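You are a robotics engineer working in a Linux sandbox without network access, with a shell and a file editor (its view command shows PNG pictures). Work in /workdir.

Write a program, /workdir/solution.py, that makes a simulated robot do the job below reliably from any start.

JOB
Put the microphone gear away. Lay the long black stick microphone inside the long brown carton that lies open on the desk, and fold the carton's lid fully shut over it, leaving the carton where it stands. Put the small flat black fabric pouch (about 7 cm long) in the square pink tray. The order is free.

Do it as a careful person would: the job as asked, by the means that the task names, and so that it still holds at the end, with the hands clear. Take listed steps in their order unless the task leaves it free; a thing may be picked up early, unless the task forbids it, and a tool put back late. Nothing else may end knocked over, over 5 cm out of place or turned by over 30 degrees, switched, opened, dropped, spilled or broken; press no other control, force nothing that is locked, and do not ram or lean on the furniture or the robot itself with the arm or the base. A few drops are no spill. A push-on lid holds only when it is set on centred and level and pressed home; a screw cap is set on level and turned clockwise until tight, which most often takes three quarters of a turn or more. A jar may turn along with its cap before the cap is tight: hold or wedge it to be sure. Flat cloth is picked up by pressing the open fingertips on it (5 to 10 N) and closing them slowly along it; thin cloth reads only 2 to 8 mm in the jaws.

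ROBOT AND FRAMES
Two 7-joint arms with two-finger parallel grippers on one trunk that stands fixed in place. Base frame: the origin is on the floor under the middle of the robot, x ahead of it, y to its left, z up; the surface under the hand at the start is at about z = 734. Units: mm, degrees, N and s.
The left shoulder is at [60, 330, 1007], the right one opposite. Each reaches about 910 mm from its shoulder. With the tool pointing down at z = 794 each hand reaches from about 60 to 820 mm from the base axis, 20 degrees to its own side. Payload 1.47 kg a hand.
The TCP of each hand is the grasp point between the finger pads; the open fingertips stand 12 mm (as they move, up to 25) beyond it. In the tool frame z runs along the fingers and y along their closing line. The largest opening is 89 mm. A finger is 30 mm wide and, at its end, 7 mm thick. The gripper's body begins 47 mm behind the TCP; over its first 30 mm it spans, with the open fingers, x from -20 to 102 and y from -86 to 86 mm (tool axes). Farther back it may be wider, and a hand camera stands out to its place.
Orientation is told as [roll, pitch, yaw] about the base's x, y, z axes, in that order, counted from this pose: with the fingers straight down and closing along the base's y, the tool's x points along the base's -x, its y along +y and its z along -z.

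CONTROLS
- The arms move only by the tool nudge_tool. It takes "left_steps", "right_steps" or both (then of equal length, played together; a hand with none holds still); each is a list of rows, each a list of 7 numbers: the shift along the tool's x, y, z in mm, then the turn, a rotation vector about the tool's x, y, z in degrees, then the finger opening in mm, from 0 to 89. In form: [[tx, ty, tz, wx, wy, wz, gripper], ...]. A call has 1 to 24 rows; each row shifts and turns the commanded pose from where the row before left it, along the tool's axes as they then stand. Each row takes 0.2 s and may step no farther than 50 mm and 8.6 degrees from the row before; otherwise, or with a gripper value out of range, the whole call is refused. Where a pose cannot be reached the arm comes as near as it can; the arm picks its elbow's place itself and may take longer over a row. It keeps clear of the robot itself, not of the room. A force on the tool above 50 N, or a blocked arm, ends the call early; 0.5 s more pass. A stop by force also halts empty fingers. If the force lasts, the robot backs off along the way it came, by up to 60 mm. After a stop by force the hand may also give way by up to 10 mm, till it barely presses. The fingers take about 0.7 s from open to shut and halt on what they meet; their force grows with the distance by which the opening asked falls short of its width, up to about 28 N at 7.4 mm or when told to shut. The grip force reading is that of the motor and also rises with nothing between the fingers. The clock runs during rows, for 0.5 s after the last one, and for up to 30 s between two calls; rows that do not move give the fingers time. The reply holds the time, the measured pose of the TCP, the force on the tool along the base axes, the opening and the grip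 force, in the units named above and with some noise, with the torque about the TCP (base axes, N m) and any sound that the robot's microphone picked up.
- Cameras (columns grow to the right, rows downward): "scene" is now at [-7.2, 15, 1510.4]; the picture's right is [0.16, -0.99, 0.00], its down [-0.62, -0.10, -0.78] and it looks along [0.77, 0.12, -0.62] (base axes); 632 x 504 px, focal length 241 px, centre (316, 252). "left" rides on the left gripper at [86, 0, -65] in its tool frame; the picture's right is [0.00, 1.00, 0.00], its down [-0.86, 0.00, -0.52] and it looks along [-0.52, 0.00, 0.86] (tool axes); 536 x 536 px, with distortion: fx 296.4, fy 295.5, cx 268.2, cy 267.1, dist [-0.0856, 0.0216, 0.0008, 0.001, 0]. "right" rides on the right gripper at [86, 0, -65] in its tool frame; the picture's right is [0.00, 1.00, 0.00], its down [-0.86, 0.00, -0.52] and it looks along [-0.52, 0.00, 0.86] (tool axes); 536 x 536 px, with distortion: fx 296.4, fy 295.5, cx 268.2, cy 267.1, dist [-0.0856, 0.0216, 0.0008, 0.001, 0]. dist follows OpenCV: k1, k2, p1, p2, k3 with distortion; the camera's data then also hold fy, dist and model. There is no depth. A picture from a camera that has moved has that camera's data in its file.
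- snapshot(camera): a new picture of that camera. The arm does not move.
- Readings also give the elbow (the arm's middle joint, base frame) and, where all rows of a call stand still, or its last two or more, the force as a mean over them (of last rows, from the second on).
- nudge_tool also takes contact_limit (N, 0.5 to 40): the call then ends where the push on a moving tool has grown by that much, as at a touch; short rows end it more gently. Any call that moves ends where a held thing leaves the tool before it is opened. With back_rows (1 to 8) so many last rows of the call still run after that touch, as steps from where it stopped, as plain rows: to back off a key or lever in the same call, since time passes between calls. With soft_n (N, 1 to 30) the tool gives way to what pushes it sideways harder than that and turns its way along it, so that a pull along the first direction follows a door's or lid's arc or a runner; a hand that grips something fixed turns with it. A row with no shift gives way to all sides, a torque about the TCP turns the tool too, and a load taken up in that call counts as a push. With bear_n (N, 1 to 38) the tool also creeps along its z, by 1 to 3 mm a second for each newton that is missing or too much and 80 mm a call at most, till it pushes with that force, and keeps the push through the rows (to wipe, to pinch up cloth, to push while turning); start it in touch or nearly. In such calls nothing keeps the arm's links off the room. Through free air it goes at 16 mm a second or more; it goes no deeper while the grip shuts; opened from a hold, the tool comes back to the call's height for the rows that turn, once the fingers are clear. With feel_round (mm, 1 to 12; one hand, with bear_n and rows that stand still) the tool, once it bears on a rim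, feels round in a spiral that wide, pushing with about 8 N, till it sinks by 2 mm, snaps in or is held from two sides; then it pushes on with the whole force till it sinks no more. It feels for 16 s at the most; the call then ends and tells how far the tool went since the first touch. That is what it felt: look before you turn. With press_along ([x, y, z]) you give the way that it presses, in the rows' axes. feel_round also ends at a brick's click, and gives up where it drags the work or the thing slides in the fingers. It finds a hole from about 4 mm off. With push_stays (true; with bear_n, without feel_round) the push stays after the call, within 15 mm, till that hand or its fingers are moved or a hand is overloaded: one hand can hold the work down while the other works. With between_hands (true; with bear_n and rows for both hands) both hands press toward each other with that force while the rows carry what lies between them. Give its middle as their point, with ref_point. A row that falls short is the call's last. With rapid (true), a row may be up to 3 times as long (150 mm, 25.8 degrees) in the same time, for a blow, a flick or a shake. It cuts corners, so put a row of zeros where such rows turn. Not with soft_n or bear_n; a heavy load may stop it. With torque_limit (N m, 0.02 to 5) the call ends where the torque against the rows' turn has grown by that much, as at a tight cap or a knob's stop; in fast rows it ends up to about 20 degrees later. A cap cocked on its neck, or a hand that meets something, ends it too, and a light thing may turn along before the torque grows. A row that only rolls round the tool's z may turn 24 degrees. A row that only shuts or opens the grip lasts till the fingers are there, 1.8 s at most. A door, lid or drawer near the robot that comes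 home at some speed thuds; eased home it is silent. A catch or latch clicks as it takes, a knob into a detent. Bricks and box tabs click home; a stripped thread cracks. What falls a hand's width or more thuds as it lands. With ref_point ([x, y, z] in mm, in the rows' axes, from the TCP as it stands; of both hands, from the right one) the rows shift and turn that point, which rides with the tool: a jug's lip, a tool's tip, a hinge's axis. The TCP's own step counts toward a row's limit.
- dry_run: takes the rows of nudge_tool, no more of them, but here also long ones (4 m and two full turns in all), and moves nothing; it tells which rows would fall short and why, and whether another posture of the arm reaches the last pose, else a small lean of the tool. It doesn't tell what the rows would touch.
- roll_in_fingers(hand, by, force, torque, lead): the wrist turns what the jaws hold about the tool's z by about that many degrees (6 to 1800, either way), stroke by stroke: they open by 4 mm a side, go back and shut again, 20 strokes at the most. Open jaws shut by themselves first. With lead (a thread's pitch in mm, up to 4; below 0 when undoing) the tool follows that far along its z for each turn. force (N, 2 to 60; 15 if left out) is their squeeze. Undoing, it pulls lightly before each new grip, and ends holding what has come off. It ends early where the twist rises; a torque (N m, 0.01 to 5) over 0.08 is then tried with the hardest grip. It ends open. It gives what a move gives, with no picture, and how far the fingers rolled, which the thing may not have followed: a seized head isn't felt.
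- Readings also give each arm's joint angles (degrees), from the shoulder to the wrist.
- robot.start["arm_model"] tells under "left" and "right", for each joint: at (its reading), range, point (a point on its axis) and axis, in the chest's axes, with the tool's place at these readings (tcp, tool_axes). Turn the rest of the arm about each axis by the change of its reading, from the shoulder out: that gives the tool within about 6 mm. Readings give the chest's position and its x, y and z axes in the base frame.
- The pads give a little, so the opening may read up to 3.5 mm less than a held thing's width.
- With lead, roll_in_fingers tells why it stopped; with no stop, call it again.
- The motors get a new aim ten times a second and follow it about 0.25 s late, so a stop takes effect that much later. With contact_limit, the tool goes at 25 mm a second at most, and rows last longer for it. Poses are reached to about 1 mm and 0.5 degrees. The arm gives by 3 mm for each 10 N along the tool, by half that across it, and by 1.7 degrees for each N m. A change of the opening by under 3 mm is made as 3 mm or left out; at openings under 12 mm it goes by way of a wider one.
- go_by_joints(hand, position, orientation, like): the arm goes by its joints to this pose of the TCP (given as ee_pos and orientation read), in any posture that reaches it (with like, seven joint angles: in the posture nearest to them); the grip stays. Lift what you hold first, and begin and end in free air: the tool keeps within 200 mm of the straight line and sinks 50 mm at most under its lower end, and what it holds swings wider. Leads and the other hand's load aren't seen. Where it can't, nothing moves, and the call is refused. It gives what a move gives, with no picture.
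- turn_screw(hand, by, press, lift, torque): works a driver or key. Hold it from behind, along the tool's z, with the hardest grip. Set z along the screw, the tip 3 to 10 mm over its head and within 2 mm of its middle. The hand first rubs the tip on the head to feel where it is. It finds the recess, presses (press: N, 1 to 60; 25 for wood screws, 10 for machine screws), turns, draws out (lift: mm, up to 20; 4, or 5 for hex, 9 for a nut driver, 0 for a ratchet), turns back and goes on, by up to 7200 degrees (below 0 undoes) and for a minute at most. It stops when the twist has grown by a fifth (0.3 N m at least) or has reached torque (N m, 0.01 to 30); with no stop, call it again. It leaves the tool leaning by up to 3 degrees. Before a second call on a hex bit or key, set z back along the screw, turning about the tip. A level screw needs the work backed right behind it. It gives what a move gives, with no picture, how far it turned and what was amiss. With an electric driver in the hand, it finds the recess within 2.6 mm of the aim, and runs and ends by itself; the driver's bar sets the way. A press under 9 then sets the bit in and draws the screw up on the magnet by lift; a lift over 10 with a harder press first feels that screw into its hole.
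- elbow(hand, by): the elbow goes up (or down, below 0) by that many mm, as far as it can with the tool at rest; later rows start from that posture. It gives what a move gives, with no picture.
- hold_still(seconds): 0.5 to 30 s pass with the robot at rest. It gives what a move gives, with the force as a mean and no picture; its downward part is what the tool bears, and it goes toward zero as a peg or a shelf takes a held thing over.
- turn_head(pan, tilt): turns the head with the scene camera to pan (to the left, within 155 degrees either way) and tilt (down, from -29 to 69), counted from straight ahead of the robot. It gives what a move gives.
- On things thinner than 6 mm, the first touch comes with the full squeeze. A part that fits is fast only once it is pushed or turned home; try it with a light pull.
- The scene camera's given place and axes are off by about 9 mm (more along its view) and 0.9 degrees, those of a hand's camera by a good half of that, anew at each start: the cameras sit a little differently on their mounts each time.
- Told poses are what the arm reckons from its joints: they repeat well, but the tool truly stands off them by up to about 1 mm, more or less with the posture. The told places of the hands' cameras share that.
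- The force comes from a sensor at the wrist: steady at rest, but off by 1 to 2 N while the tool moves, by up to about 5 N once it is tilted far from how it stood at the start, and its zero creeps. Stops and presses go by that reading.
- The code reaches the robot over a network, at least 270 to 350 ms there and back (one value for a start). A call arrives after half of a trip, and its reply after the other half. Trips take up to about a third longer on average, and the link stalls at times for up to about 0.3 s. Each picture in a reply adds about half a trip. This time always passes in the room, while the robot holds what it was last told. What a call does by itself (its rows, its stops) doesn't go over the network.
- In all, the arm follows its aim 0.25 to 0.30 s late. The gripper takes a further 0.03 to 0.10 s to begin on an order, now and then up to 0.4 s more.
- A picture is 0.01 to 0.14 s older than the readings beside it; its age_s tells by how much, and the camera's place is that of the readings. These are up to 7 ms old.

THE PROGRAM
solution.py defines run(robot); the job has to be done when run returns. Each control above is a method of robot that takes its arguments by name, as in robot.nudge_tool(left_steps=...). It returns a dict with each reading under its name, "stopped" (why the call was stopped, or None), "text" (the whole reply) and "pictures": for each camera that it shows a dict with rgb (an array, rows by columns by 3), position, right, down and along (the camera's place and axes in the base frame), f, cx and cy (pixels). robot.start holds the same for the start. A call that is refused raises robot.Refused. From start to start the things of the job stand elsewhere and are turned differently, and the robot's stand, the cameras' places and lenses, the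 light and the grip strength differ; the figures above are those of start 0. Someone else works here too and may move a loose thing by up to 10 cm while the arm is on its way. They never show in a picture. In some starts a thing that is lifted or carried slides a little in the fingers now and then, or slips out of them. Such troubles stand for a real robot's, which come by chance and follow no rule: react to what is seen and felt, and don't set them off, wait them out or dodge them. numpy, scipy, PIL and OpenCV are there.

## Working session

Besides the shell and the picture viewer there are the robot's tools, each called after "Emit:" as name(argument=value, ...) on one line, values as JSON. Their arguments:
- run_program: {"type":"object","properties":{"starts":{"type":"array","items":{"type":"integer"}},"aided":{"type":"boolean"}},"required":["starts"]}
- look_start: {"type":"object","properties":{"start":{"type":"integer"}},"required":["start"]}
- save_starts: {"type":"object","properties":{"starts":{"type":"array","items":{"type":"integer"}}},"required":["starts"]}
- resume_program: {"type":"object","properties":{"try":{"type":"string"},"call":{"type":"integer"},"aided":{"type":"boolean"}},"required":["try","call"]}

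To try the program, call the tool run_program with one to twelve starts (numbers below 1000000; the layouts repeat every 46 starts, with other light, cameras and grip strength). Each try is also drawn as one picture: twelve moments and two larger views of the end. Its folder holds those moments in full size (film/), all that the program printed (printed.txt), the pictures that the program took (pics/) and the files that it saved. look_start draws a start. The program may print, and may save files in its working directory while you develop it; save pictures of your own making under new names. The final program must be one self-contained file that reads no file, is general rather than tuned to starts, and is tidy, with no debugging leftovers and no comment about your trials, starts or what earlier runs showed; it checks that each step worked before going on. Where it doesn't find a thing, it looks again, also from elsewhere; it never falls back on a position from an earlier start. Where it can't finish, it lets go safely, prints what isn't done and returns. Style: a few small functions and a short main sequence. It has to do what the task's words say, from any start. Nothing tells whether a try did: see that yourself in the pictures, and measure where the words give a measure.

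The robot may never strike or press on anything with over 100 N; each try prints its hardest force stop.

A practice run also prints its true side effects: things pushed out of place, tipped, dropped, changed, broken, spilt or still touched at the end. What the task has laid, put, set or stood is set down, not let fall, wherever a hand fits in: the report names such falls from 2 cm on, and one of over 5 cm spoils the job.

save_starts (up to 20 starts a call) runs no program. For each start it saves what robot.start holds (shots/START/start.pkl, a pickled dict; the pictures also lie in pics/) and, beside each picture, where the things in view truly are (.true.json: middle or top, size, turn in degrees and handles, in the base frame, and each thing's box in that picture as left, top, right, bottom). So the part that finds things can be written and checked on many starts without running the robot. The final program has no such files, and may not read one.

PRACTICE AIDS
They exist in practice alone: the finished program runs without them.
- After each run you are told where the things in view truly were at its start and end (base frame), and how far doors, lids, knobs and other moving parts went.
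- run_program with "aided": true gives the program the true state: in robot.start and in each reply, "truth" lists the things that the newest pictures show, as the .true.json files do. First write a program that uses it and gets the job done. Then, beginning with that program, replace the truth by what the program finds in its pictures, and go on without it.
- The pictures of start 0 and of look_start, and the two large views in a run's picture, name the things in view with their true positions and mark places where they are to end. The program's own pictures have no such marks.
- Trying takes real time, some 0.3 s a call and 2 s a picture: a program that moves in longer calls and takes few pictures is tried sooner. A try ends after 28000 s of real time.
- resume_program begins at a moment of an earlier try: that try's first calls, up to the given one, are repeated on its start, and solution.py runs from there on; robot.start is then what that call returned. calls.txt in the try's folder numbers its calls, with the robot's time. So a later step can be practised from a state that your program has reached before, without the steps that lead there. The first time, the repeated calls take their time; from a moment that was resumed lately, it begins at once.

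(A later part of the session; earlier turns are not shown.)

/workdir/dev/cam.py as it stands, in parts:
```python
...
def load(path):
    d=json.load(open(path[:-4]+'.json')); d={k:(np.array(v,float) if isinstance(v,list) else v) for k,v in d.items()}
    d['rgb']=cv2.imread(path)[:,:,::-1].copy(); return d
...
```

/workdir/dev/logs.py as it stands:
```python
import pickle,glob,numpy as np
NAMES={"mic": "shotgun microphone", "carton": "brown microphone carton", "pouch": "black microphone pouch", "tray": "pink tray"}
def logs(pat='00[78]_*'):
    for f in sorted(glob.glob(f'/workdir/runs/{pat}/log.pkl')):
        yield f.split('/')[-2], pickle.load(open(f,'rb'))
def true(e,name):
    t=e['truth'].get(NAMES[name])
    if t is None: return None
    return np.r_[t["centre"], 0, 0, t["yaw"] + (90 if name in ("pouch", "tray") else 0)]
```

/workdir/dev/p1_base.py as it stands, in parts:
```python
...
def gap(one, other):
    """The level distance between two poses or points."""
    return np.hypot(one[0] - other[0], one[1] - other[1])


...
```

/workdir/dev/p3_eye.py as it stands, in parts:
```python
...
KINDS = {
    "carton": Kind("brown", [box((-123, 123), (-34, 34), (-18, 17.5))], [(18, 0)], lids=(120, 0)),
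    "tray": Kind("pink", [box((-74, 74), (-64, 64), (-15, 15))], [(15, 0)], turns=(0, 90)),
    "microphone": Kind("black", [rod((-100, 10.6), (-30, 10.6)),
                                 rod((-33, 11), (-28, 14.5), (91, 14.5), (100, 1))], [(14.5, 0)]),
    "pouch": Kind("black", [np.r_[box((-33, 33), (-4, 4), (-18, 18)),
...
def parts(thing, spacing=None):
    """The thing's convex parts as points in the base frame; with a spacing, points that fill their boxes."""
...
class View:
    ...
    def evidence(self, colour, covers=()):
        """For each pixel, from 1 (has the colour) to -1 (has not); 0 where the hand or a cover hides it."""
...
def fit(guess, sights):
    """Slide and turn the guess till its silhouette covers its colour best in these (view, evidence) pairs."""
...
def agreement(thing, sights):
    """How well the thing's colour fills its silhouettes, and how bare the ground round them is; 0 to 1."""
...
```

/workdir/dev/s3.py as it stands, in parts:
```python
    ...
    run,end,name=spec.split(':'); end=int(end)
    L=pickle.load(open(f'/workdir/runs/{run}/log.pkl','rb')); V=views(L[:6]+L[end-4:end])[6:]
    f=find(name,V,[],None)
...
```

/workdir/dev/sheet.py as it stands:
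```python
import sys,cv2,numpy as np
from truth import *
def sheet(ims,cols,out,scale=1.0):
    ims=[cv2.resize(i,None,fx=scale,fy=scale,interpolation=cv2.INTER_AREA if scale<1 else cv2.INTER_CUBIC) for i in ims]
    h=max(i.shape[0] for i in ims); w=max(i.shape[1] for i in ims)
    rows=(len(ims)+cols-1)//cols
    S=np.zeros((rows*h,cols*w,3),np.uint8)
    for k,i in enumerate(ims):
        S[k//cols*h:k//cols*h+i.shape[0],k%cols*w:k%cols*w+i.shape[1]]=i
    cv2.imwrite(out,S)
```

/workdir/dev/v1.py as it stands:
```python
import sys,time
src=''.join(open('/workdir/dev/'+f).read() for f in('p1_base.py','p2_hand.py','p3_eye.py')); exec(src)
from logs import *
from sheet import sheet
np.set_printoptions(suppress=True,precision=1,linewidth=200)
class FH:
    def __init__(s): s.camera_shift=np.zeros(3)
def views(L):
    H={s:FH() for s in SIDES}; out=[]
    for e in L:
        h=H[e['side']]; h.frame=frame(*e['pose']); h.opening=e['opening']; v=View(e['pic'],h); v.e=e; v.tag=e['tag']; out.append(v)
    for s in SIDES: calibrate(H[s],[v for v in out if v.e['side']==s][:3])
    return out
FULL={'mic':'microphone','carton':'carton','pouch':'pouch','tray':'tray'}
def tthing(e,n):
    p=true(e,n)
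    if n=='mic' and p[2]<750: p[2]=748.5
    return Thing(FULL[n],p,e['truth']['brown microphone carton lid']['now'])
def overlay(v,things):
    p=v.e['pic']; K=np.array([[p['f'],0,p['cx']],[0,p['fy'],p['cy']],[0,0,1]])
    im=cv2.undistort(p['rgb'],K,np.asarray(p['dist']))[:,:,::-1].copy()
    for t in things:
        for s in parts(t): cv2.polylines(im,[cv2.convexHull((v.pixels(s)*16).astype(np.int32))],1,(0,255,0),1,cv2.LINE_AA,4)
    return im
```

```bash
cd /workdir/dev; cat > s4.py <<'E'
from v1 import *
ims=[]
for spec in sys.argv[1:]:
    run,i,name=spec.split(':'); i=int(i)
    L=pickle.load(open(f'/workdir/runs/{run}/log.pkl','rb')); v=views(L[:6]+[L[i-1]])[6]
    t=tthing(v.e,name); c=tthing(v.e,'carton'); c=c._replace(lid=0 if c.lid<45 else c.lid)
    cov=[] if name=='carton' else parts(c)[1:]
    e=v.evidence(KINDS[t.name].colour,cov); S=[(v,e)]; f=fit(t,S)
    im=overlay(v,[f])[:440]; cv2.putText(im,'%s %.2f g%.0f y%.0f'%(spec[4:],agreement(f,S)[0],gap(f.pose,t.pose),f.pose[5]-t.pose[5]),(5,25),0,0.8,(0,0,255),2)
    ims.append(np.vstack([im,np.dstack([(e*127+128).astype(np.uint8)]*3)[:440]]))
sheet(ims,6,'a.png',0.6)
E
python s4.py 010_start1:15:carton 010_start1:20:pouch 010_start10:15:carton 010_start10:16:carton 010_start11:15:carton 010_start21:21:pouch 010_start45:21:pouch 010_start45:28:tray 010_start33:23:tray 010_start33:24:tray 010_start5:24:tray 010_start5:40:tray
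```

```text
(no output)
```

View /workdir/dev/a.png

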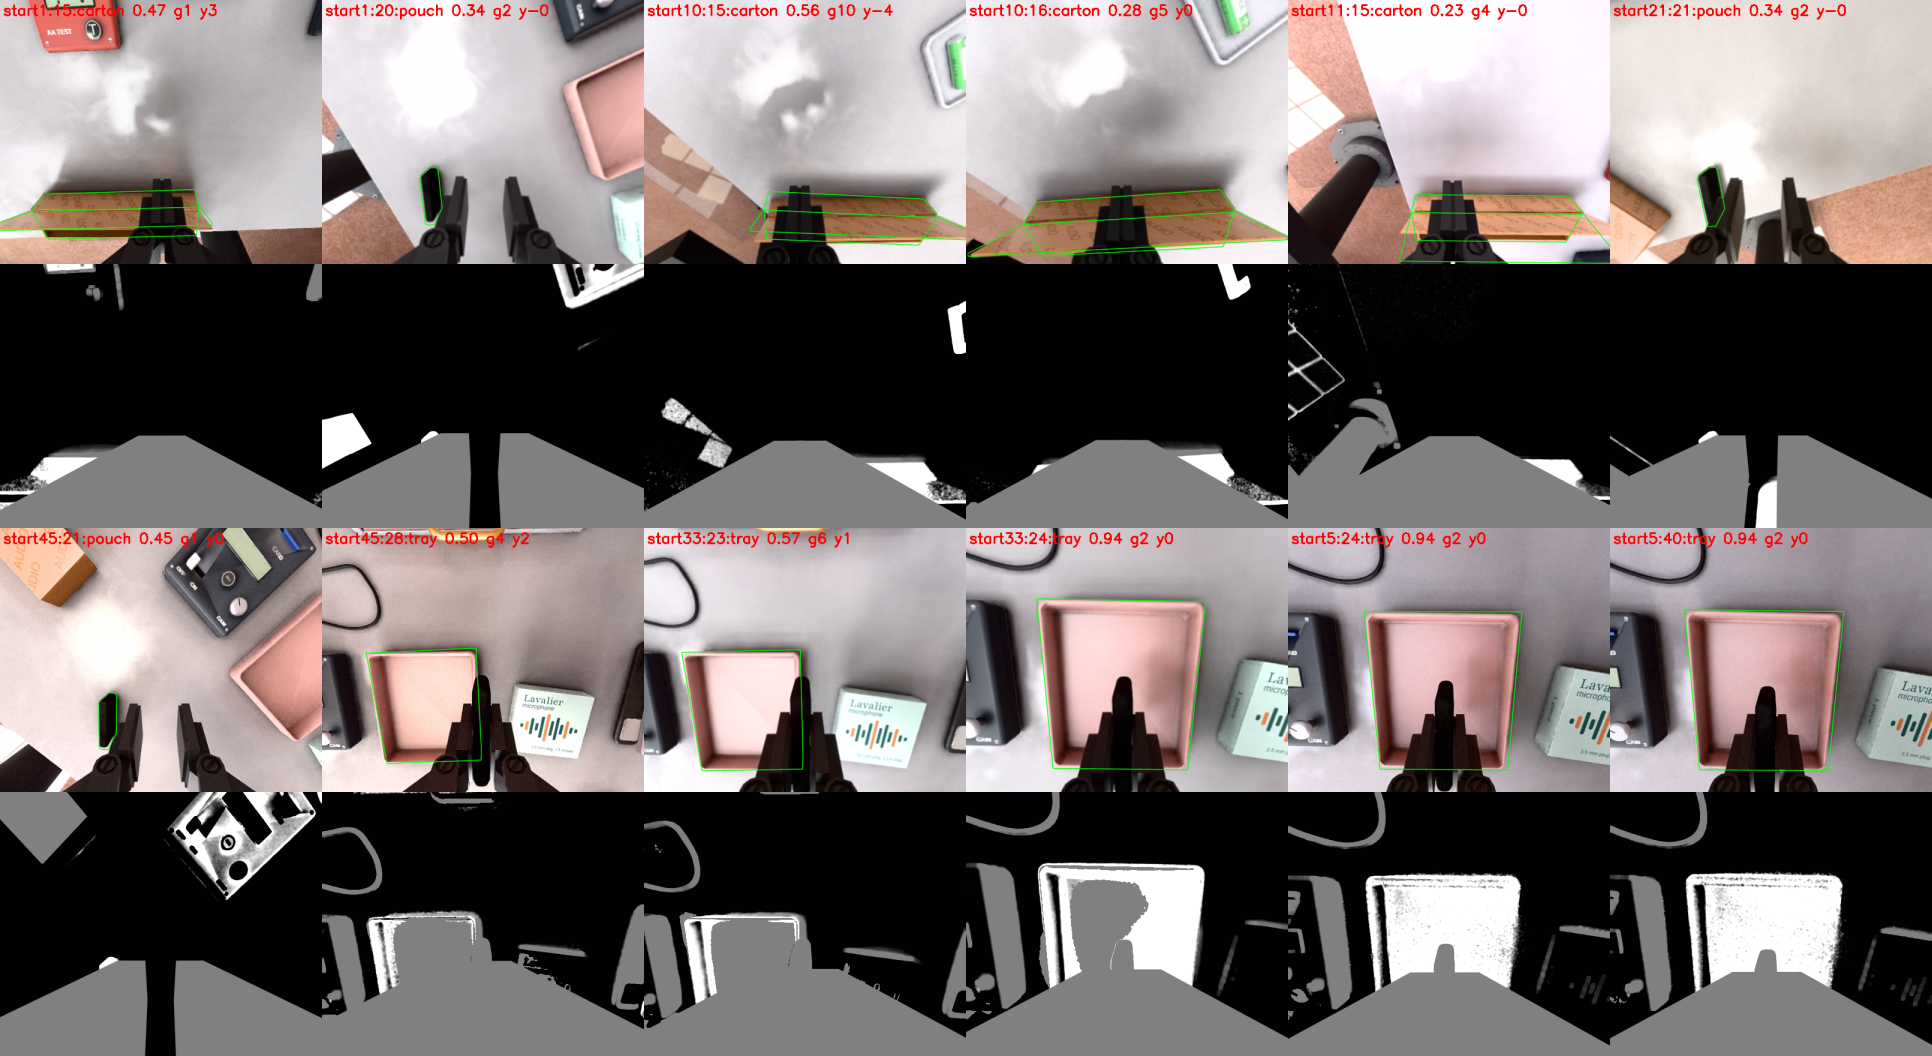

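```bash
cd /workdir/dev; cat build.sh; cat p1_base.py p2_hand.py
```

```text
#!/bin/sh
cd /workdir/dev; cat p1_base.py p2_hand.py p3_eye.py p4_job.py $1 > ../solution.py; python -c "import ast;ast.parse(open('../solution.py').read())"; wc -l ../solution.py
"""Lay the stick microphone in its carton, shut the lid, and put the pouch in the pink tray.

A pose is (x, y, z, roll, pitch, yaw) in mm and degrees. A thing's frame has its x along its
length and its z up. A hand's frame has its origin at the TCP, its z pointing back up the
fingers, its y along their closing line and the camera on its -x side.
"""
from collections import namedtuple
from itertools import product
from operator import itemgetter

import cv2
import numpy as np
from scipy.ndimage import map_coordinates
from scipy.optimize import minimize
from scipy.spatial import KDTree
from scipy.spatial.transform import Rotation

DESK = 734.0
TRAVEL = DESK + 150          # TCP height at which the hand and its load pass over the open lid
HOVER = DESK + 100           # TCP height of the last look before the hand goes down
TIP = 25.0                   # how far nearly shut fingertips stand beyond the TCP
HINGE = (34.0, 20.0)         # y and z of the lid's hinge in the carton's frame
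PLAY = 13.0                  # how much wider than a thing the fingers open for it
ROUNDS = 16                  # surveys of the desk, each followed by one step, before giving up
SIDES = {"left": 1, "right": -1}

Thing = namedtuple("Thing", "name pose lid", defaults=[0.0])


class Trouble(Exception):
    """A step did not come out as planned."""


# ---------------------------------------------------------------- geometry

def frame(x=0, y=0, z=0, roll=0, pitch=0, yaw=0):
    matrix = np.eye(4)
    matrix[:3, :3] = Rotation.from_euler("xyz", [roll, pitch, yaw], degrees=True).as_matrix()
    matrix[:3, 3] = x, y, z
    return matrix


def pose_of(matrix):
    return np.r_[matrix[:3, 3], Rotation.from_matrix(matrix[:3, :3]).as_euler("xyz", degrees=True)]


def upright(pose):
    return frame(*pose[:3], yaw=pose[5])


def moved(matrix, points):
    return points @ matrix[:3, :3].T + matrix[:3, 3]


def gap(one, other):
    """The level distance between two poses or points."""
    return np.hypot(one[0] - other[0], one[1] - other[1])


def wrap(angle):
    return (angle + 180) % 360 - 180


def box(x, y, z, spacing=np.inf):
    """Points that fill the box with these (low, high) spans; by default only its corners."""
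    spans = [np.linspace(low, high, 2 + int(abs(high - low) / spacing)) for low, high in (x, y, z)]
    return np.array(list(product(*spans)))


def rod(*sections):
    """Points on a round body along x, from its (x, radius) sections."""
    turns = np.radians(np.arange(0, 360, 22.5))
    return np.array([[x, r * np.cos(t), r * np.sin(t)] for x, r in sections for t in turns])


def raised(matrix, height):
    """The hand's frame slid up along its pads, as steeply as they allow, till the TCP is at this height."""
    up = [0, 0, 1] - matrix[2, 1] * matrix[:3, 1]
    return frame(*up * max(height - matrix[2, 3], 20) / up[2]) @ matrix


# ---------------------------------------------------------------- the hands

class Hand:
    def __init__(self, robot, side):
        self.robot, self.side = robot, side
        self.shoulder = np.array([60.0, 330.0 * SIDES[side], 1007.0])
        self.camera_shift = np.zeros(3)
        self.read(robot.start)
        self.jaws = self.opening

    def read(self, reply):
        self.pose = np.r_[reply[self.side + "_ee_pos"], reply[self.side + "_orientation"]]
        self.frame = frame(*self.pose)
        self.opening = reply[self.side + "_opening"]
        return reply["stopped"]

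    def bearing(self, pose):
        """The yaw that leaves the last wrist joint in the middle of its range at this place."""
        return 180 + np.degrees(np.arctan2(*(pose[:2] - self.shoulder[:2])[::-1]))

    def twist(self, pose):
        return wrap(pose[5] - self.bearing(pose))

    def strain(self, target):
        """How awkward it is to come down to this frame from travel height; inf if out of reach."""
        reach, twist = 0, abs(self.twist(pose_of(target)))
        for at in (target, raised(target, TRAVEL)):
            wrist = at[:3, 3] + 247 * at[:3, 2] - self.shoulder
            along = wrist @ at[:3, 2]
            reach = max(reach, np.hypot(along, np.sqrt(wrist @ wrist - along ** 2) - 76))
        return (twist / 80) ** 2 + max(0, reach - 590) / 20 if reach < 625 and twist < 135 else np.inf

    def nudge(self, rows, **limits):
        for first in range(0, len(rows), 24):
            steps = {self.side + "_steps": rows[first:first + 24]}
            if self.read(self.robot.nudge_tool(**steps, **limits)):
                return False
        return True

    def glide(self, *targets, step=30, **limits):
        """Go straight through these frames, turning the way the wrist allows; False if stopped."""
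        rows, start = [], self.pose
        for end in map(pose_of, targets):
            way = end - start
            way[5] = self.twist(end) - self.twist(start) + self.bearing(end) - self.bearing(start)
            count = 1 + int(max(np.linalg.norm(way[:3]) / step, np.abs(way[3:]).sum() / 7))
            frames = [frame(*(start + way * k / count)) for k in range(count + 1)]
            for before, after in zip(frames, frames[1:]):
                change = np.linalg.inv(before) @ after
                turn = Rotation.from_matrix(change[:3, :3]).as_rotvec(degrees=True)
                rows.append([*(np.r_[change[:3, 3], turn] * ([-1, 1, -1] * 2)).tolist(), self.jaws])
            start = end
        return self.nudge(rows, **limits)

    def go(self, *targets, step=30):
        """Glide through free air, and check that the hand arrived."""
        if not self.glide(*targets, step=step):
            raise Trouble(f"the {self.side} hand was stopped on its way")
        if np.linalg.norm(self.pose[:3] - targets[-1][:3, 3]) > 8:
            raise Trouble(f"the {self.side} hand fell short")

    def feel(self, target):
        """Go slowly toward the frame till something is touched; returns the distance left."""
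        self.glide(target, step=4, contact_limit=4)
        return np.linalg.norm(self.pose[:3] - target[:3, 3])

    def swing(self, *pose):
        """Go to a high pose by the joints, ending with the elbow up and the wrist untwisted."""
        self.read(self.robot.go_by_joints(hand=self.side, position=list(pose[:3]),
                                          orientation=list(pose[3:]), like=[0, 0, 0, 100, 0, 90, 0]))

    def grip(self, opening):
        self.jaws = float(np.clip(opening, 0, 89))
        self.nudge([[0, 0, 0, 0, 0, 0, self.jaws]])

    def check_hold(self, thing):
        if not -4.5 < self.opening - size(thing)[1] < 2.5:
            raise Trouble(f"the {thing.name} is not in the fingers")

    def rise(self):
        if self.pose[2] < TRAVEL - 5:
            self.glide(raised(self.frame, TRAVEL), step=12)

    def park(self):
        self.rise()
        self.swing(300, 470 * SIDES[self.side], 1030, 0, 0, 180)

    def look(self):
        return View(self.robot.snapshot(camera=self.side)["pictures"][self.side], self)
```

```bash
cd /workdir/dev; cat p3_eye.py
```

```text
# ---------------------------------------------------------------- seeing

# A kind of thing has convex parts, ways to rest as (height of its middle, roll), and turns and lids to try.
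Kind = namedtuple("Kind", "colour parts rests turns lids", defaults=[(0, 180), (0,)])
KINDS = {
    "carton": Kind("brown", [box((-123, 123), (-34, 34), (-18, 17.5))], [(18, 0)], lids=(120, 0)),
    "tray": Kind("pink", [box((-74, 74), (-64, 64), (-15, 15))], [(15, 0)], turns=(0, 90)),
    "microphone": Kind("black", [rod((-100, 10.6), (-30, 10.6)),
                                 rod((-33, 11), (-28, 14.5), (91, 14.5), (100, 1))], [(14.5, 0)]),
    "pouch": Kind("black", [np.r_[box((-33, 33), (-4, 4), (-18, 18)),
                                  box((-30, 30), (-6, 6), (-20, 20))]], [(20, 0), (6, 90)], turns=(0,)),
}
LID = box((-123, 123), (-68, 0), (-2.5, 0))
FINGERS = [part * [1, side, 1] for side in (1, -1) for part in
           (box((-13, 15), (44.4, 52), (-12, 45)), box((-9, 13), (46, 57.4), (-2, 45)))]


def parts(thing, spacing=None):
    """The thing's convex parts as points in the base frame; with a spacing, points that fill their boxes."""
    matrix = frame(*thing.pose)
    pieces = [(matrix, part) for part in KINDS[thing.name].parts]
    if thing.name == "carton":
        pieces.append((matrix @ frame(0, *HINGE, roll=-thing.lid), LID))
    return [moved(at, box(*zip(part.min(0), part.max(0)), spacing) if spacing else part) for at, part in pieces]


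def size(thing):
    """Length, width and height of the thing as it rests."""
    return np.ptp(moved(frame(roll=thing.pose[3]), np.concatenate(KINDS[thing.name].parts)), axis=0)


def ramp(values, zero, one):
    return np.clip((values - zero) / (one - zero), 0, 1)


def descend(cost, start, steps):
    """Minimise the cost over those entries of start whose step is not zero."""
    ways = np.diag(steps)[np.nonzero(steps)]
    for scale in (1, 0.3):
        simplex = np.r_[np.zeros((1, len(ways))), scale * np.eye(len(ways))]
        found = minimize(lambda x: cost(start + x @ ways), simplex[0], method="Nelder-Mead",
                         options={"initial_simplex": simplex, "xatol": 0.03, "fatol": 2, "maxfev": 250})
        start = start + found.x @ ways
    return start


class View:
    """A hand camera's picture, undistorted and sorted into colours against the desk's grey."""

    def __init__(self, picture, hand):
        lens = np.array([[picture["f"], 0, picture["cx"]], [0, picture["fy"], picture["cy"]], [0, 0, 1]])
        rgb = cv2.undistort(picture["rgb"], lens, np.asarray(picture["dist"]))
        rgb = cv2.GaussianBlur(rgb.astype(np.float32), (0, 0), 0.8) + 1
        self.glare, white = rgb[..., 0] > 248, rgb.min(2) > 220
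        grey = (rgb.min(2) > 0.8 * rgb.max(2)) & (rgb.max(2) > 90)
        rgb /= np.median(rgb[grey], axis=0) if grey.any() else 200
        self.light = rgb.max(2)
        red, yellow = rgb[..., 0] - rgb[..., 1], rgb[..., 1] - rgb[..., 2]
        self.colours = {
            "black": ramp(self.light, 0.46, 0.3) * ramp(red + yellow, 0.22, 0.14),
            "brown": ramp(yellow, 0.05, 0.1) * ramp(yellow - 0.62 * red, -0.015, 0.015),
            "pink": ramp(red / self.light, 0.06, 0.12) * ramp(red / self.light, 0.5, 0.4)
            * ramp(0.3 * red - yellow, -0.02, 0.02),
            "grey": np.maximum(ramp(np.ptp(rgb, axis=2), 0.14, 0.1) * ramp(self.light, 0.5, 0.6), white),
        }
        self.ground = self.colours["grey"].copy()
        self.matrix = lens @ np.array([picture["right"], picture["down"], picture["along"]])
        self.told, self.hand, self.frame = picture["position"], hand, hand.frame
        self.opening = hand.opening

    @property
    def position(self):
        return self.told + self.frame[:3, :3] @ self.hand.camera_shift

    def pixels(self, points):
        rays = (points - self.position) @ self.matrix.T
        return rays[:, :2] / np.maximum(rays[:, 2:], 5)

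    def points(self, pixels, height):
        """Where the rays through these pixels meet a level."""
        rays = np.c_[pixels, np.ones(len(pixels))] @ np.linalg.inv(self.matrix).T
        return self.position + rays * (height - self.position[2]) / np.minimum(rays[:, 2:], -0.01)

    def silhouette(self, solids, margin=2):
        """The window of the picture that these convex solids fall in, and their outline filled in it."""
        outlines = [self.pixels(solid) for solid in solids]
        corners, extent = np.concatenate(outlines), self.light.shape[::-1]
        low = np.clip(corners.min(0) - margin, 0, np.subtract(extent, 1)).astype(int)
        high = np.clip(corners.max(0) + margin, low + 1, extent).astype(int)
        filled = np.zeros((high - low)[::-1], np.uint8)
        for outline in outlines:
            hull = cv2.convexHull(((outline - low) * 16).round().astype(np.int32))
            cv2.fillConvexPoly(filled, hull, 255, cv2.LINE_AA, 4)
        return np.s_[low[1]:high[1], low[0]:high[0]], filled * np.float32(1 / 255)

    def add_ground(self, solids):
        """Count these solids, like the bare desk, as a background that black things may have."""
        window, filled = self.silhouette(solids)
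        self.ground[window] = np.maximum(self.ground[window], filled)

    def evidence(self, colour, covers=()):
        """For each pixel, from 1 (has the colour) to -1 (has not); 0 where the hand or a cover hides it."""
        half = self.opening / 2
        fingers = [moved(self.frame, np.r_[box((-18, 18), (half - 2, half + 16), (-TIP - 2, 10)),
                                           box((-18, 18), (half - 4, half + 70), (30, 40))] * [1, side, 1])
                   for side in (1, -1)]
        seen = np.ones_like(self.light)
        window, filled = self.silhouette([*fingers, *covers])
        seen[window] -= filled
        seen[440:] = 0
        if colour != "black":
            seen *= 1 - cv2.dilate(self.colours["black"], np.ones((5, 5)))
        if colour == "pink":
            seen[self.glare] = 0
        return seen * (2 * self.colours[colour] - 1)


def calibrate(hand, views):
    """Find how the camera sits on its mount from the open fingers, which are dark in all these views."""
    dark = ramp(np.max([view.light for view in views], axis=0), 0.8, 0.6) * 2 - 1
    dark[430:] = 0
    fingers = [moved(views[-1].frame, part) for part in FINGERS]

    def cost(shift):
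        hand.camera_shift = shift
        window, filled = views[-1].silhouette(fingers)
        return -np.vdot(dark[window], filled)

    hand.camera_shift = min((descend(cost, np.array([-0.5 * along, 0, 0.85 * along]), [3, 3, 3])
                             for along in (-10, 0, 10)), key=cost)


def fit(guess, sights):
    """Slide and turn the guess till its silhouette covers its colour best in these (view, evidence) pairs."""
    def thing(values):
        return Thing(guess.name, values[:6], guess.lid and np.clip(values[6], 90, 170))

    def cost(values):
        solids = parts(thing(values))
        outlines = [(evidence, *view.silhouette(solids)) for view, evidence in sights]
        return -sum(np.vdot(evidence[window], filled) for evidence, window, filled in outlines)

    return thing(descend(cost, np.r_[guess.pose, guess.lid], [6, 6, 0, 0, 0, 5, 8 * (guess.lid > 0)]))


def agreement(thing, sights):
    """How well the thing's colour fills its silhouettes, and how bare the ground round them is; 0 to 1."""
    solids, sums = parts(thing), np.zeros(5)
    for view, evidence in sights:
        rim = int(1 + 1500 / np.linalg.norm(thing.pose[:3] - view.position))
        window, filled = view.silhouette(solids, 4 * rim)
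        near, far = (cv2.dilate(filled, np.ones((2 * k + 1, 2 * k + 1))) for k in (rim, 4 * rim))
        coloured, other = np.maximum(evidence[window], 0), np.maximum(-evidence[window], 0)
        ground = view.ground[window] if KINDS[thing.name].colour == "black" else 1
        whole = cv2.contourArea(cv2.convexHull(view.pixels(np.concatenate(solids)).astype(np.float32)))
        sums += [np.vdot(coloured, filled), np.vdot(coloured, near) + np.vdot(other, filled),
                 np.vdot(other * ground, far - near), np.vdot(coloured + other, far - near),
                 np.vdot(coloured + other, filled) / (whole + 1)]
    overlap, union, bare, ring, share_seen = sums
    return overlap / (union + 1) * min(1, 4 * share_seen / len(sights)), bare / (ring + 1)


def guesses(name, view, evidence):
    """Rough poses for the thing, from the patches of its colour that have about its size."""
    kind = KINDS[name]
    length = np.ptp(np.concatenate(kind.parts)[:, 0])
    patches = cv2.morphologyEx(np.uint8(evidence > 0.2), cv2.MORPH_OPEN, np.ones((4, 4)))
    for outline in cv2.findContours(patches, cv2.RETR_EXTERNAL, cv2.CHAIN_APPROX_SIMPLE)[0]:
        corners = view.points(outline[:, 0], DESK + kind.rests[0][0])[:, :2]
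        (x, y), sides, angle = cv2.minAreaRect(corners.astype(np.float32))
        if 0.45 < max(sides) / length < 1.7 and 250 < x < 900 and abs(y) < 650:
            yaw = angle + 90 * (sides[1] > sides[0])
            for (height, roll), turn, lid in product(kind.rests, kind.turns, kind.lids):
                yield Thing(name, np.array([x, y, DESK + height, roll, 0, yaw + turn]), lid)


def find(name, views, covers, known):
    """The thing as these views show it best, or None; its last known pose is one of the guesses."""
    def score(thing):
        overlap, bare = agreement(thing, sights)
        return overlap * bare ** 2 - 0.05 * (thing.lid > 0)      # a lid seen edge-on fits a shut carton too

    sights = [(view, view.evidence(KINDS[name].colour, covers)) for view in views]
    rough = sorted((fit(guess, [sight]) for sight in sights for guess in guesses(name, *sight)), key=score)
    best = max((fit(thing, sights) for thing in [known, *rough[-6:]] if thing), key=score, default=None)
    return best if best and score(best) > 0.45 else None


def find_again(thing, views, covers):
    """Correct the thing's pose from near by."""
    sights = [(view, view.evidence(KINDS[thing.name].colour, covers)) for view in views]
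    now = fit(thing, sights)
    if agreement(now, sights)[0] < 0.55 or gap(now.pose, thing.pose) > 25 or abs(now.pose - thing.pose)[5] > 15:
        raise Trouble(f"the {thing.name} is not where it was")
    return now


def chart(views):
    """The desk's front edge, and points over it through and under which no view shows the bare desk."""
    grid = np.moveaxis(np.mgrid[250:900:10, -600:600:10, DESK:DESK + 100:10], 0, -1)
    bare = np.zeros(grid.shape[:3], bool)
    for view in views:
        columns, rows = view.pixels(grid.reshape(-1, 3)).T
        bare |= map_coordinates(view.evidence("grey"), [rows, columns], order=0).reshape(bare.shape) > 0
    edge = np.argmax(bare[:, :, 0].mean(1) > 0.5)
    return grid[edge, 0, 0, 0], grid[edge + 2:][np.logical_and.accumulate(~bare[edge + 2:], axis=2)]
```

```bash
cd /workdir/dev; cat p4_job.py; cat dbg.py
```

```text
# ---------------------------------------------------------------- what is known of the desk

class Desk:
    def __init__(self, robot):
        self.hands = [Hand(robot, side) for side in SIDES]
        self.first_views = {hand: View(robot.start["pictures"][hand.side], hand) for hand in self.hands}
        self.things, self.laid, self.shut, self.setbacks = {}, False, False, 0

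    def __getitem__(self, name):
        if name not in self.things:
            raise Trouble(f"the {name} is not to be seen")
        return self.things[name]

    def clear_hands(self):
        for hand in reversed(self.hands):
            hand.park()

    def survey(self):
        """Look over the desk with both hands, from other places after each setback."""
        views, out = [], (0, 90, -90)[self.setbacks % 3]
        for hand in self.hands:
            side = SIDES[hand.side]
            hand.swing(350, (220 + out) * side, 1070, 0, 31, 180)
            hand.grip(89)
            views.append(hand.look())
            hand.go(frame(600, (170 + out) * side, 1030, 0, 31, 180))
            views.append(hand.look())
            hand.park()
            if hand in self.first_views:
                calibrate(hand, [self.first_views.pop(hand), *views[-2:]])
        self.recognise(views)

    def recognise(self, views):
        known, self.things = self.things, {}
        for name in KINDS:
            thing = None if name == "microphone" and self.shut else find(name, views, self.covers(name), known.get(name))
            if not thing:
                continue
            self.things[name] = thing
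            self.shut = self.shut and not thing.lid
            for view in views:
                view.add_ground(parts(thing))
        if "carton" in self.things and self["carton"].lid:
            self.laid = self.holds("carton", "microphone")
        self.edge, clutter = chart(views)
        self.clutter = clutter[KDTree(self.cloud()[:, :2]).query(clutter[:, :2])[0] > 25]

    def covers(self, name):
        """The solids that may hide this thing or be taken for it."""
        carton, microphone = self.things.get("carton"), self.things.get("microphone")
        return ((parts(carton)[1:] if carton and name != "carton" else [])
                + (parts(microphone) if microphone and name == "pouch" else []))

    def cloud(self, *but):
        """Points in and under all things that were found, except these."""
        solids = [solid - [0, 0, drop] for name, thing in self.things.items() if name not in but
                  for solid in parts(thing, 8) for drop in (0, 25, 50)]
        return np.concatenate([np.empty((0, 3)), *solids])

    def holds(self, container, name):
        """Whether the thing lies between the container's walls."""
        if container not in self.things or name not in self.things:
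            return False
        points = moved(np.linalg.inv(frame(*self[container].pose)), np.concatenate(parts(self[name])))
        return bool((np.abs(points[:, :2]) < KINDS[container].parts[0].max(0)[:2] + 2).all())


# ---------------------------------------------------------------- planning

# The hand as boxes in its frame: (from x, to x, half width when shut, share of the opening, from z).
HAND = [(-15, 15, 7, 0.5, -25), (-15, 15, 13, 0.5, -15), (-15, 15, 32, 0.5, 15),
        (-20, 20, 51, 0.5, 35), (-30, 30, 55, 0, 47), (-104, 0, 22, 0, 47)]
SHIFTS = {"microphone": (8, -10, 25, 45), "pouch": (0, -14, 14)}      # where to hold it, the best first

Plan = namedtuple("Plan", "cost hand pick place")        # pick and place: the hand's frame in a thing's


def clearance(target, jaws, points):
    """How near the hand, standing at the target, comes to these points; below 0 if it meets them."""
    x, y, z = moved(np.linalg.inv(target), points).T
    return min(np.max([back - x, x - front, abs(y) - half - share * jaws, low - z], axis=0).min(initial=99)
               for back, front, half, share, low in HAND)


def effort(desk, hand, target, jaws, things):
    """The cost of going down to the target: for the arm's strain, and for things and clutter in the way."""
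    cost = hand.strain(target)
    if cost == np.inf:
        return cost
    room, spare = (clearance(target, jaws, points[gap(points.T, target[:, 3]) < 170])
                   for points in (things, desk.clutter))
    if room < 2 - 2 * desk.setbacks:
        return np.inf
    return cost + max(0, 14 - room) ** 2 / 25 + np.clip(8 - spare, 0, 20) / 5


def plan_carry(desk, name, container, goals):
    """The easiest way for one hand to take the thing to one of these goals in the container's frame."""
    thing, plans = desk[name], []
    base = upright(desk[container].pose) if container else np.eye(4)
    at_source, at_goal, jaws = desk.cloud(name), desk.cloud(name, container), size(thing)[1] + PLAY
    depth = max(15, TIP + 2 - (thing.pose[2] - DESK))
    for hand, shift, turn, pitch in product(desk.hands, SHIFTS[name], (0, 180), (0, 18, -18)):
        grip = frame(shift, pitch=pitch, yaw=turn) @ frame(z=depth)
        picks = [(abs(roll) / 12, frame(roll=roll) @ grip) for roll in (0, 8, -8, 15, -15)]
        taking, pick = min(((lean + effort(desk, hand, upright(thing.pose) @ pick, jaws, at_source), pick)
                            for lean, pick in picks), key=itemgetter(0))
        if taking < np.inf:
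            odd = abs(shift - SHIFTS[name][0]) / 15 + abs(pitch) / 18
            plans += [Plan(odd + taking + effort(desk, hand, base @ goal @ grip, jaws, at_goal),
                           hand, pick, goal @ grip) for goal in goals]
    return min((plan for plan in plans if plan.cost < np.inf), key=itemgetter(0), default=None)


def handover_spots(desk, thing):
    """Frames for the thing on bare desk that both hands reach."""
    others = KDTree(np.r_[desk.cloud(thing.name), desk.clutter][:, :2])
    line = np.outer(np.linspace(-0.5, 0.5, 11), [size(thing)[0], 0, 0])
    spots = []
    for x, y, yaw in product(desk.edge + np.arange(50, 220, 30), range(-210, 211, 30), range(0, 180, 30)):
        spot = frame(x, y, thing.pose[2], yaw=yaw)
        points, reach = moved(spot, line)[:, :2], max(gap((x, y), hand.shoulder) for hand in desk.hands)
        room = others.query(points)[0].min()
        if points[:, 0].min() > desk.edge + 40 and reach < 690 and room > 35:
            spots.append((max(0, 90 - room) + max(0, reach - 570) / 3, spot))
    return [spot @ frame(yaw=turn) for _, spot in sorted(spots, key=itemgetter(0))[:6] for turn in (0, 180)]


# ---------------------------------------------------------------- the steps

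def approach(desk, hand, name, offset):
    """Come in over the thing and look twice; returns the hand's target, this offset in the thing's frame."""
    def target():
        return upright(desk[name].pose) @ offset

    def look():
        views.append(hand.look())
        desk.things[name] = find_again(desk[name], views, desk.covers(name))

    views, above = [], raised(target(), TRAVEL)
    level = upright(pose_of(above))[:3, :3]
    lid = parts(desk.things.get("carton", desk[name]))[-1].mean(0)
    aside = level @ [-40, -np.copysign(70, level[:, 1] @ (lid - above[:3, 3])), 0]
    lookouts = [frame(*aside * share) @ above for share in (1, 0.5)]
    hand.go(next((lookout for lookout in lookouts if hand.strain(lookout) < np.inf), above))
    look()
    hand.go(raised(target(), TRAVEL), raised(target(), HOVER), step=15)
    look()
    hand.go(raised(target(), HOVER))
    return target()


def carry(desk, name, container, plan, release):
    """Pick the thing up and set it down by the plan; put it back if it cannot be set down there."""
    hand, target = plan.hand, plan.place
    hand.jaws = size(desk[name])[1] + PLAY
    source = approach(desk, hand, name, plan.pick)
    if hand.feel(source) > 7:
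        raise Trouble(f"the fingers met something over the {name}")
    try:
        hand.grip(0)
        hand.check_hold(desk[name])
        hand.go(raised(source, TRAVEL), step=15)
        if container:
            target = approach(desk, hand, container, plan.place)
        else:
            hand.go(raised(target, TRAVEL), raised(target, HOVER), step=20)
        hand.check_hold(desk[name])
        if hand.feel(frame(z=-3) @ target) > 13:
            raise Trouble(f"the {name} met something on its way down")
    except Trouble:
        if hand.opening > 5 and np.linalg.norm(hand.pose[:3] - source[:3, 3]) > 10:
            hand.rise()
            hand.glide(raised(source, TRAVEL), step=20)
            hand.feel(frame(z=-3) @ source)
        raise
    finally:
        hand.grip(hand.opening + release)


def put(desk, name, container, goals, release):
    """Carry the thing into the container, or first to where the other hand can take it over."""
    plan = plan_carry(desk, name, container, goals)
    if not plan:
        container, release = None, PLAY
        plan = plan_carry(desk, name, None, handover_spots(desk, desk[name]))
    if not plan:
        raise Trouble(f"no hand can get at the {name}")
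    carry(desk, name, container, plan, release)


def lay_microphone(desk):
    """The hand leans away from the open lid and opens only a little between the walls."""
    if not desk["carton"].lid:
        raise Trouble("the lid is in the way")
    put(desk, "microphone", "carton", [frame(0, 2.5, -1, roll=9) @ frame(yaw=turn) for turn in (0, 180)], 4)


def put_pouch(desk):
    near = upright(desk["tray"].pose)[0, :2] * -15
    height = size(desk["pouch"])[2] / 2 - 12
    put(desk, "pouch", "tray", [frame(*near, height, yaw=yaw) for yaw in range(0, 360, 30)], PLAY)


def shut_lid(desk):
    """Sweep the lid over from behind with the shut fingers, and press it lightly onto the rim."""
    def sweep(shift, turn):
        path = [frame(shift, HINGE[0] - 52 * np.cos(angle) + 15 * np.sin(angle),
                      HINGE[1] + 52 * np.sin(angle) + TIP, yaw=turn) for angle in angles]
        return [frame(y=20) @ path[0], *path]

    def cost(hand, shift, turn):
        return abs(shift) / 30 + max(effort(desk, hand, upright(desk["carton"].pose) @ step, 0, others)
                                     for step in sweep(shift, turn))

    angles = np.radians(np.linspace(np.clip(desk["carton"].lid + 20, 140, 160), 10, 14))
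    others = desk.cloud("carton")
    hand, shift, turn = min(product(desk.hands, range(-90, 91, 30), (90, -90)), key=lambda way: cost(*way))
    if cost(hand, shift, turn) == np.inf:
        raise Trouble("no hand can get behind the lid")
    hand.jaws = 0.0
    if hand.feel(approach(desk, hand, "carton", sweep(shift, turn)[0])) > 7:
        raise Trouble("the fingers met something behind the lid")
    path = [upright(desk["carton"].pose) @ step for step in sweep(shift, turn)]
    hand.glide(*path[1:], step=4, contact_limit=8)
    if gap(hand.pose, path[-1][:, 3]) < 5:
        hand.feel(path[-1] @ frame(z=-14))
        desk.shut = abs(hand.pose[2] - TIP - desk["carton"].pose[2] - HINGE[1]) < 2.5
    if not desk.shut:
        raise Trouble("the lid did not come down on the rim")


def undone(desk):
    """What is still to do, as pairs of a description and its step."""
    checks = [(desk.laid, "the microphone is not in the carton", lay_microphone),
              (desk.shut, "the lid is not shut", shut_lid),
              (desk.holds("tray", "pouch"), "the pouch is not in the tray", put_pouch)]
    return [(text, step) for done, text, step in checks if not done]


def run(robot):
    desk = Desk(robot)
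    for rounds_left in reversed(range(ROUNDS)):
        try:
            desk.clear_hands()
            desk.survey()
            steps = [step for _, step in undone(desk) if step is not shut_lid or desk.laid]
            if not steps or not rounds_left:
                break
            steps[desk.setbacks % len(steps)](desk)
        except (Trouble, robot.Refused) as trouble:
            print("Setback:", trouble)
            desk.setbacks += 1
    print("; ".join("Not done: " + text for text, _ in undone(desk)) or "Done.")


import pickle
LOG, OUT, TR = [], [], {}
def note(*a):
    OUT.append(" ".join(str(np.round(x, 1).tolist()) if isinstance(x, (np.ndarray, float)) else str(x) for x in a))
    open("out.txt", "w").write("\n".join(OUT) + "\n")
NAMES = {"microphone": "shotgun microphone", "carton": "brown microphone carton", "pouch": "black microphone pouch", "tray": "pink tray"}
def told(t):
    u = TR.get(NAMES[t.name])
    return "%s %s%s%s" % (t.name[:3], t.pose[[0, 1, 2, 3, 4, 5]].round().astype(int).tolist(), " lid %.0f" % t.lid if t.name == "carton" else "",
        " err %s" % np.r_[t.pose[:3] - u["centre"], (t.pose[5] - u["yaw"] - 90 * (t.name in ("pouch", "tray")) + 90) % 180 - 90].round(1).tolist() if u else "")
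def _look(self):
    r = self.robot.snapshot(camera=self.side); p = r["pictures"][self.side]; p["rgb"]
    TR.update({t["name"]: t for t in (r["truth"] if "truth" in r.keys() else []) if "centre" in t})
    LOG.append(dict(tag="survey" if self.pose[2] > 1000 else "near", side=self.side, pose=self.pose, opening=self.opening, pic={k: p[k] for k in p.keys()}, truth=dict(TR)))
    return View(p, self)
Hand.look = _look
def wrap_fn(owner, name, after):
    old = owner[name] if isinstance(owner, dict) else getattr(owner, name)
    def new(*a, **k):
        try: r = old(*a, **k)
        except Trouble as e:
            note("TROUBLE in", name, e); raise
        after(r, *a, **k); return r
    owner.__setitem__(name, new) if isinstance(owner, dict) else setattr(owner, name, new)
G = globals()
wrap_fn(Desk, "recognise", lambda r, d, v: note("SURVEY", len(LOG), "; ".join(told(t) for t in d.things.values()), d.laid, d.shut, "edge", d.edge))
wrap_fn(G, "find_again", lambda r, t, v, c: note("  again", len(LOG), told(r), "%.2f" % agreement(r, [(u, u.evidence(KINDS[r.name].colour, c)) for u in v])[0]))
wrap_fn(G, "plan_carry", lambda r, d, n, c, g: note(" plan", n, c, *((r.hand.side, r.cost, pose_of(r.pick), pose_of(r.place)) if r else ("none",))))
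wrap_fn(Hand, "feel", lambda r, h, t: note("  feel", h.side, r, h.pose, "op", h.opening))
wrap_fn(Hand, "check_hold", lambda r, h, t: note("  hold", h.opening))
wrap_fn(Hand, "go", lambda r, *a, **k: None)
_read = Hand.read
def _r(self, reply):
    s = _read(self, reply)
    if s: note("  stopped:", s, self.pose, self.opening)
    return s
Hand.read = _r
_run = run
def run(robot):
    for side in SIDES:
        p = robot.start["pictures"][side]; p["rgb"]
        LOG.append(dict(tag="start", side=side, pose=np.r_[robot.start[side + "_ee_pos"], robot.start[side + "_orientation"]], opening=robot.start[side + "_opening"], pic={k: p[k] for k in p.keys()}, truth={}))
    try: _run(robot)
    finally: pickle.dump(LOG, open("log.pkl", "wb"))
```

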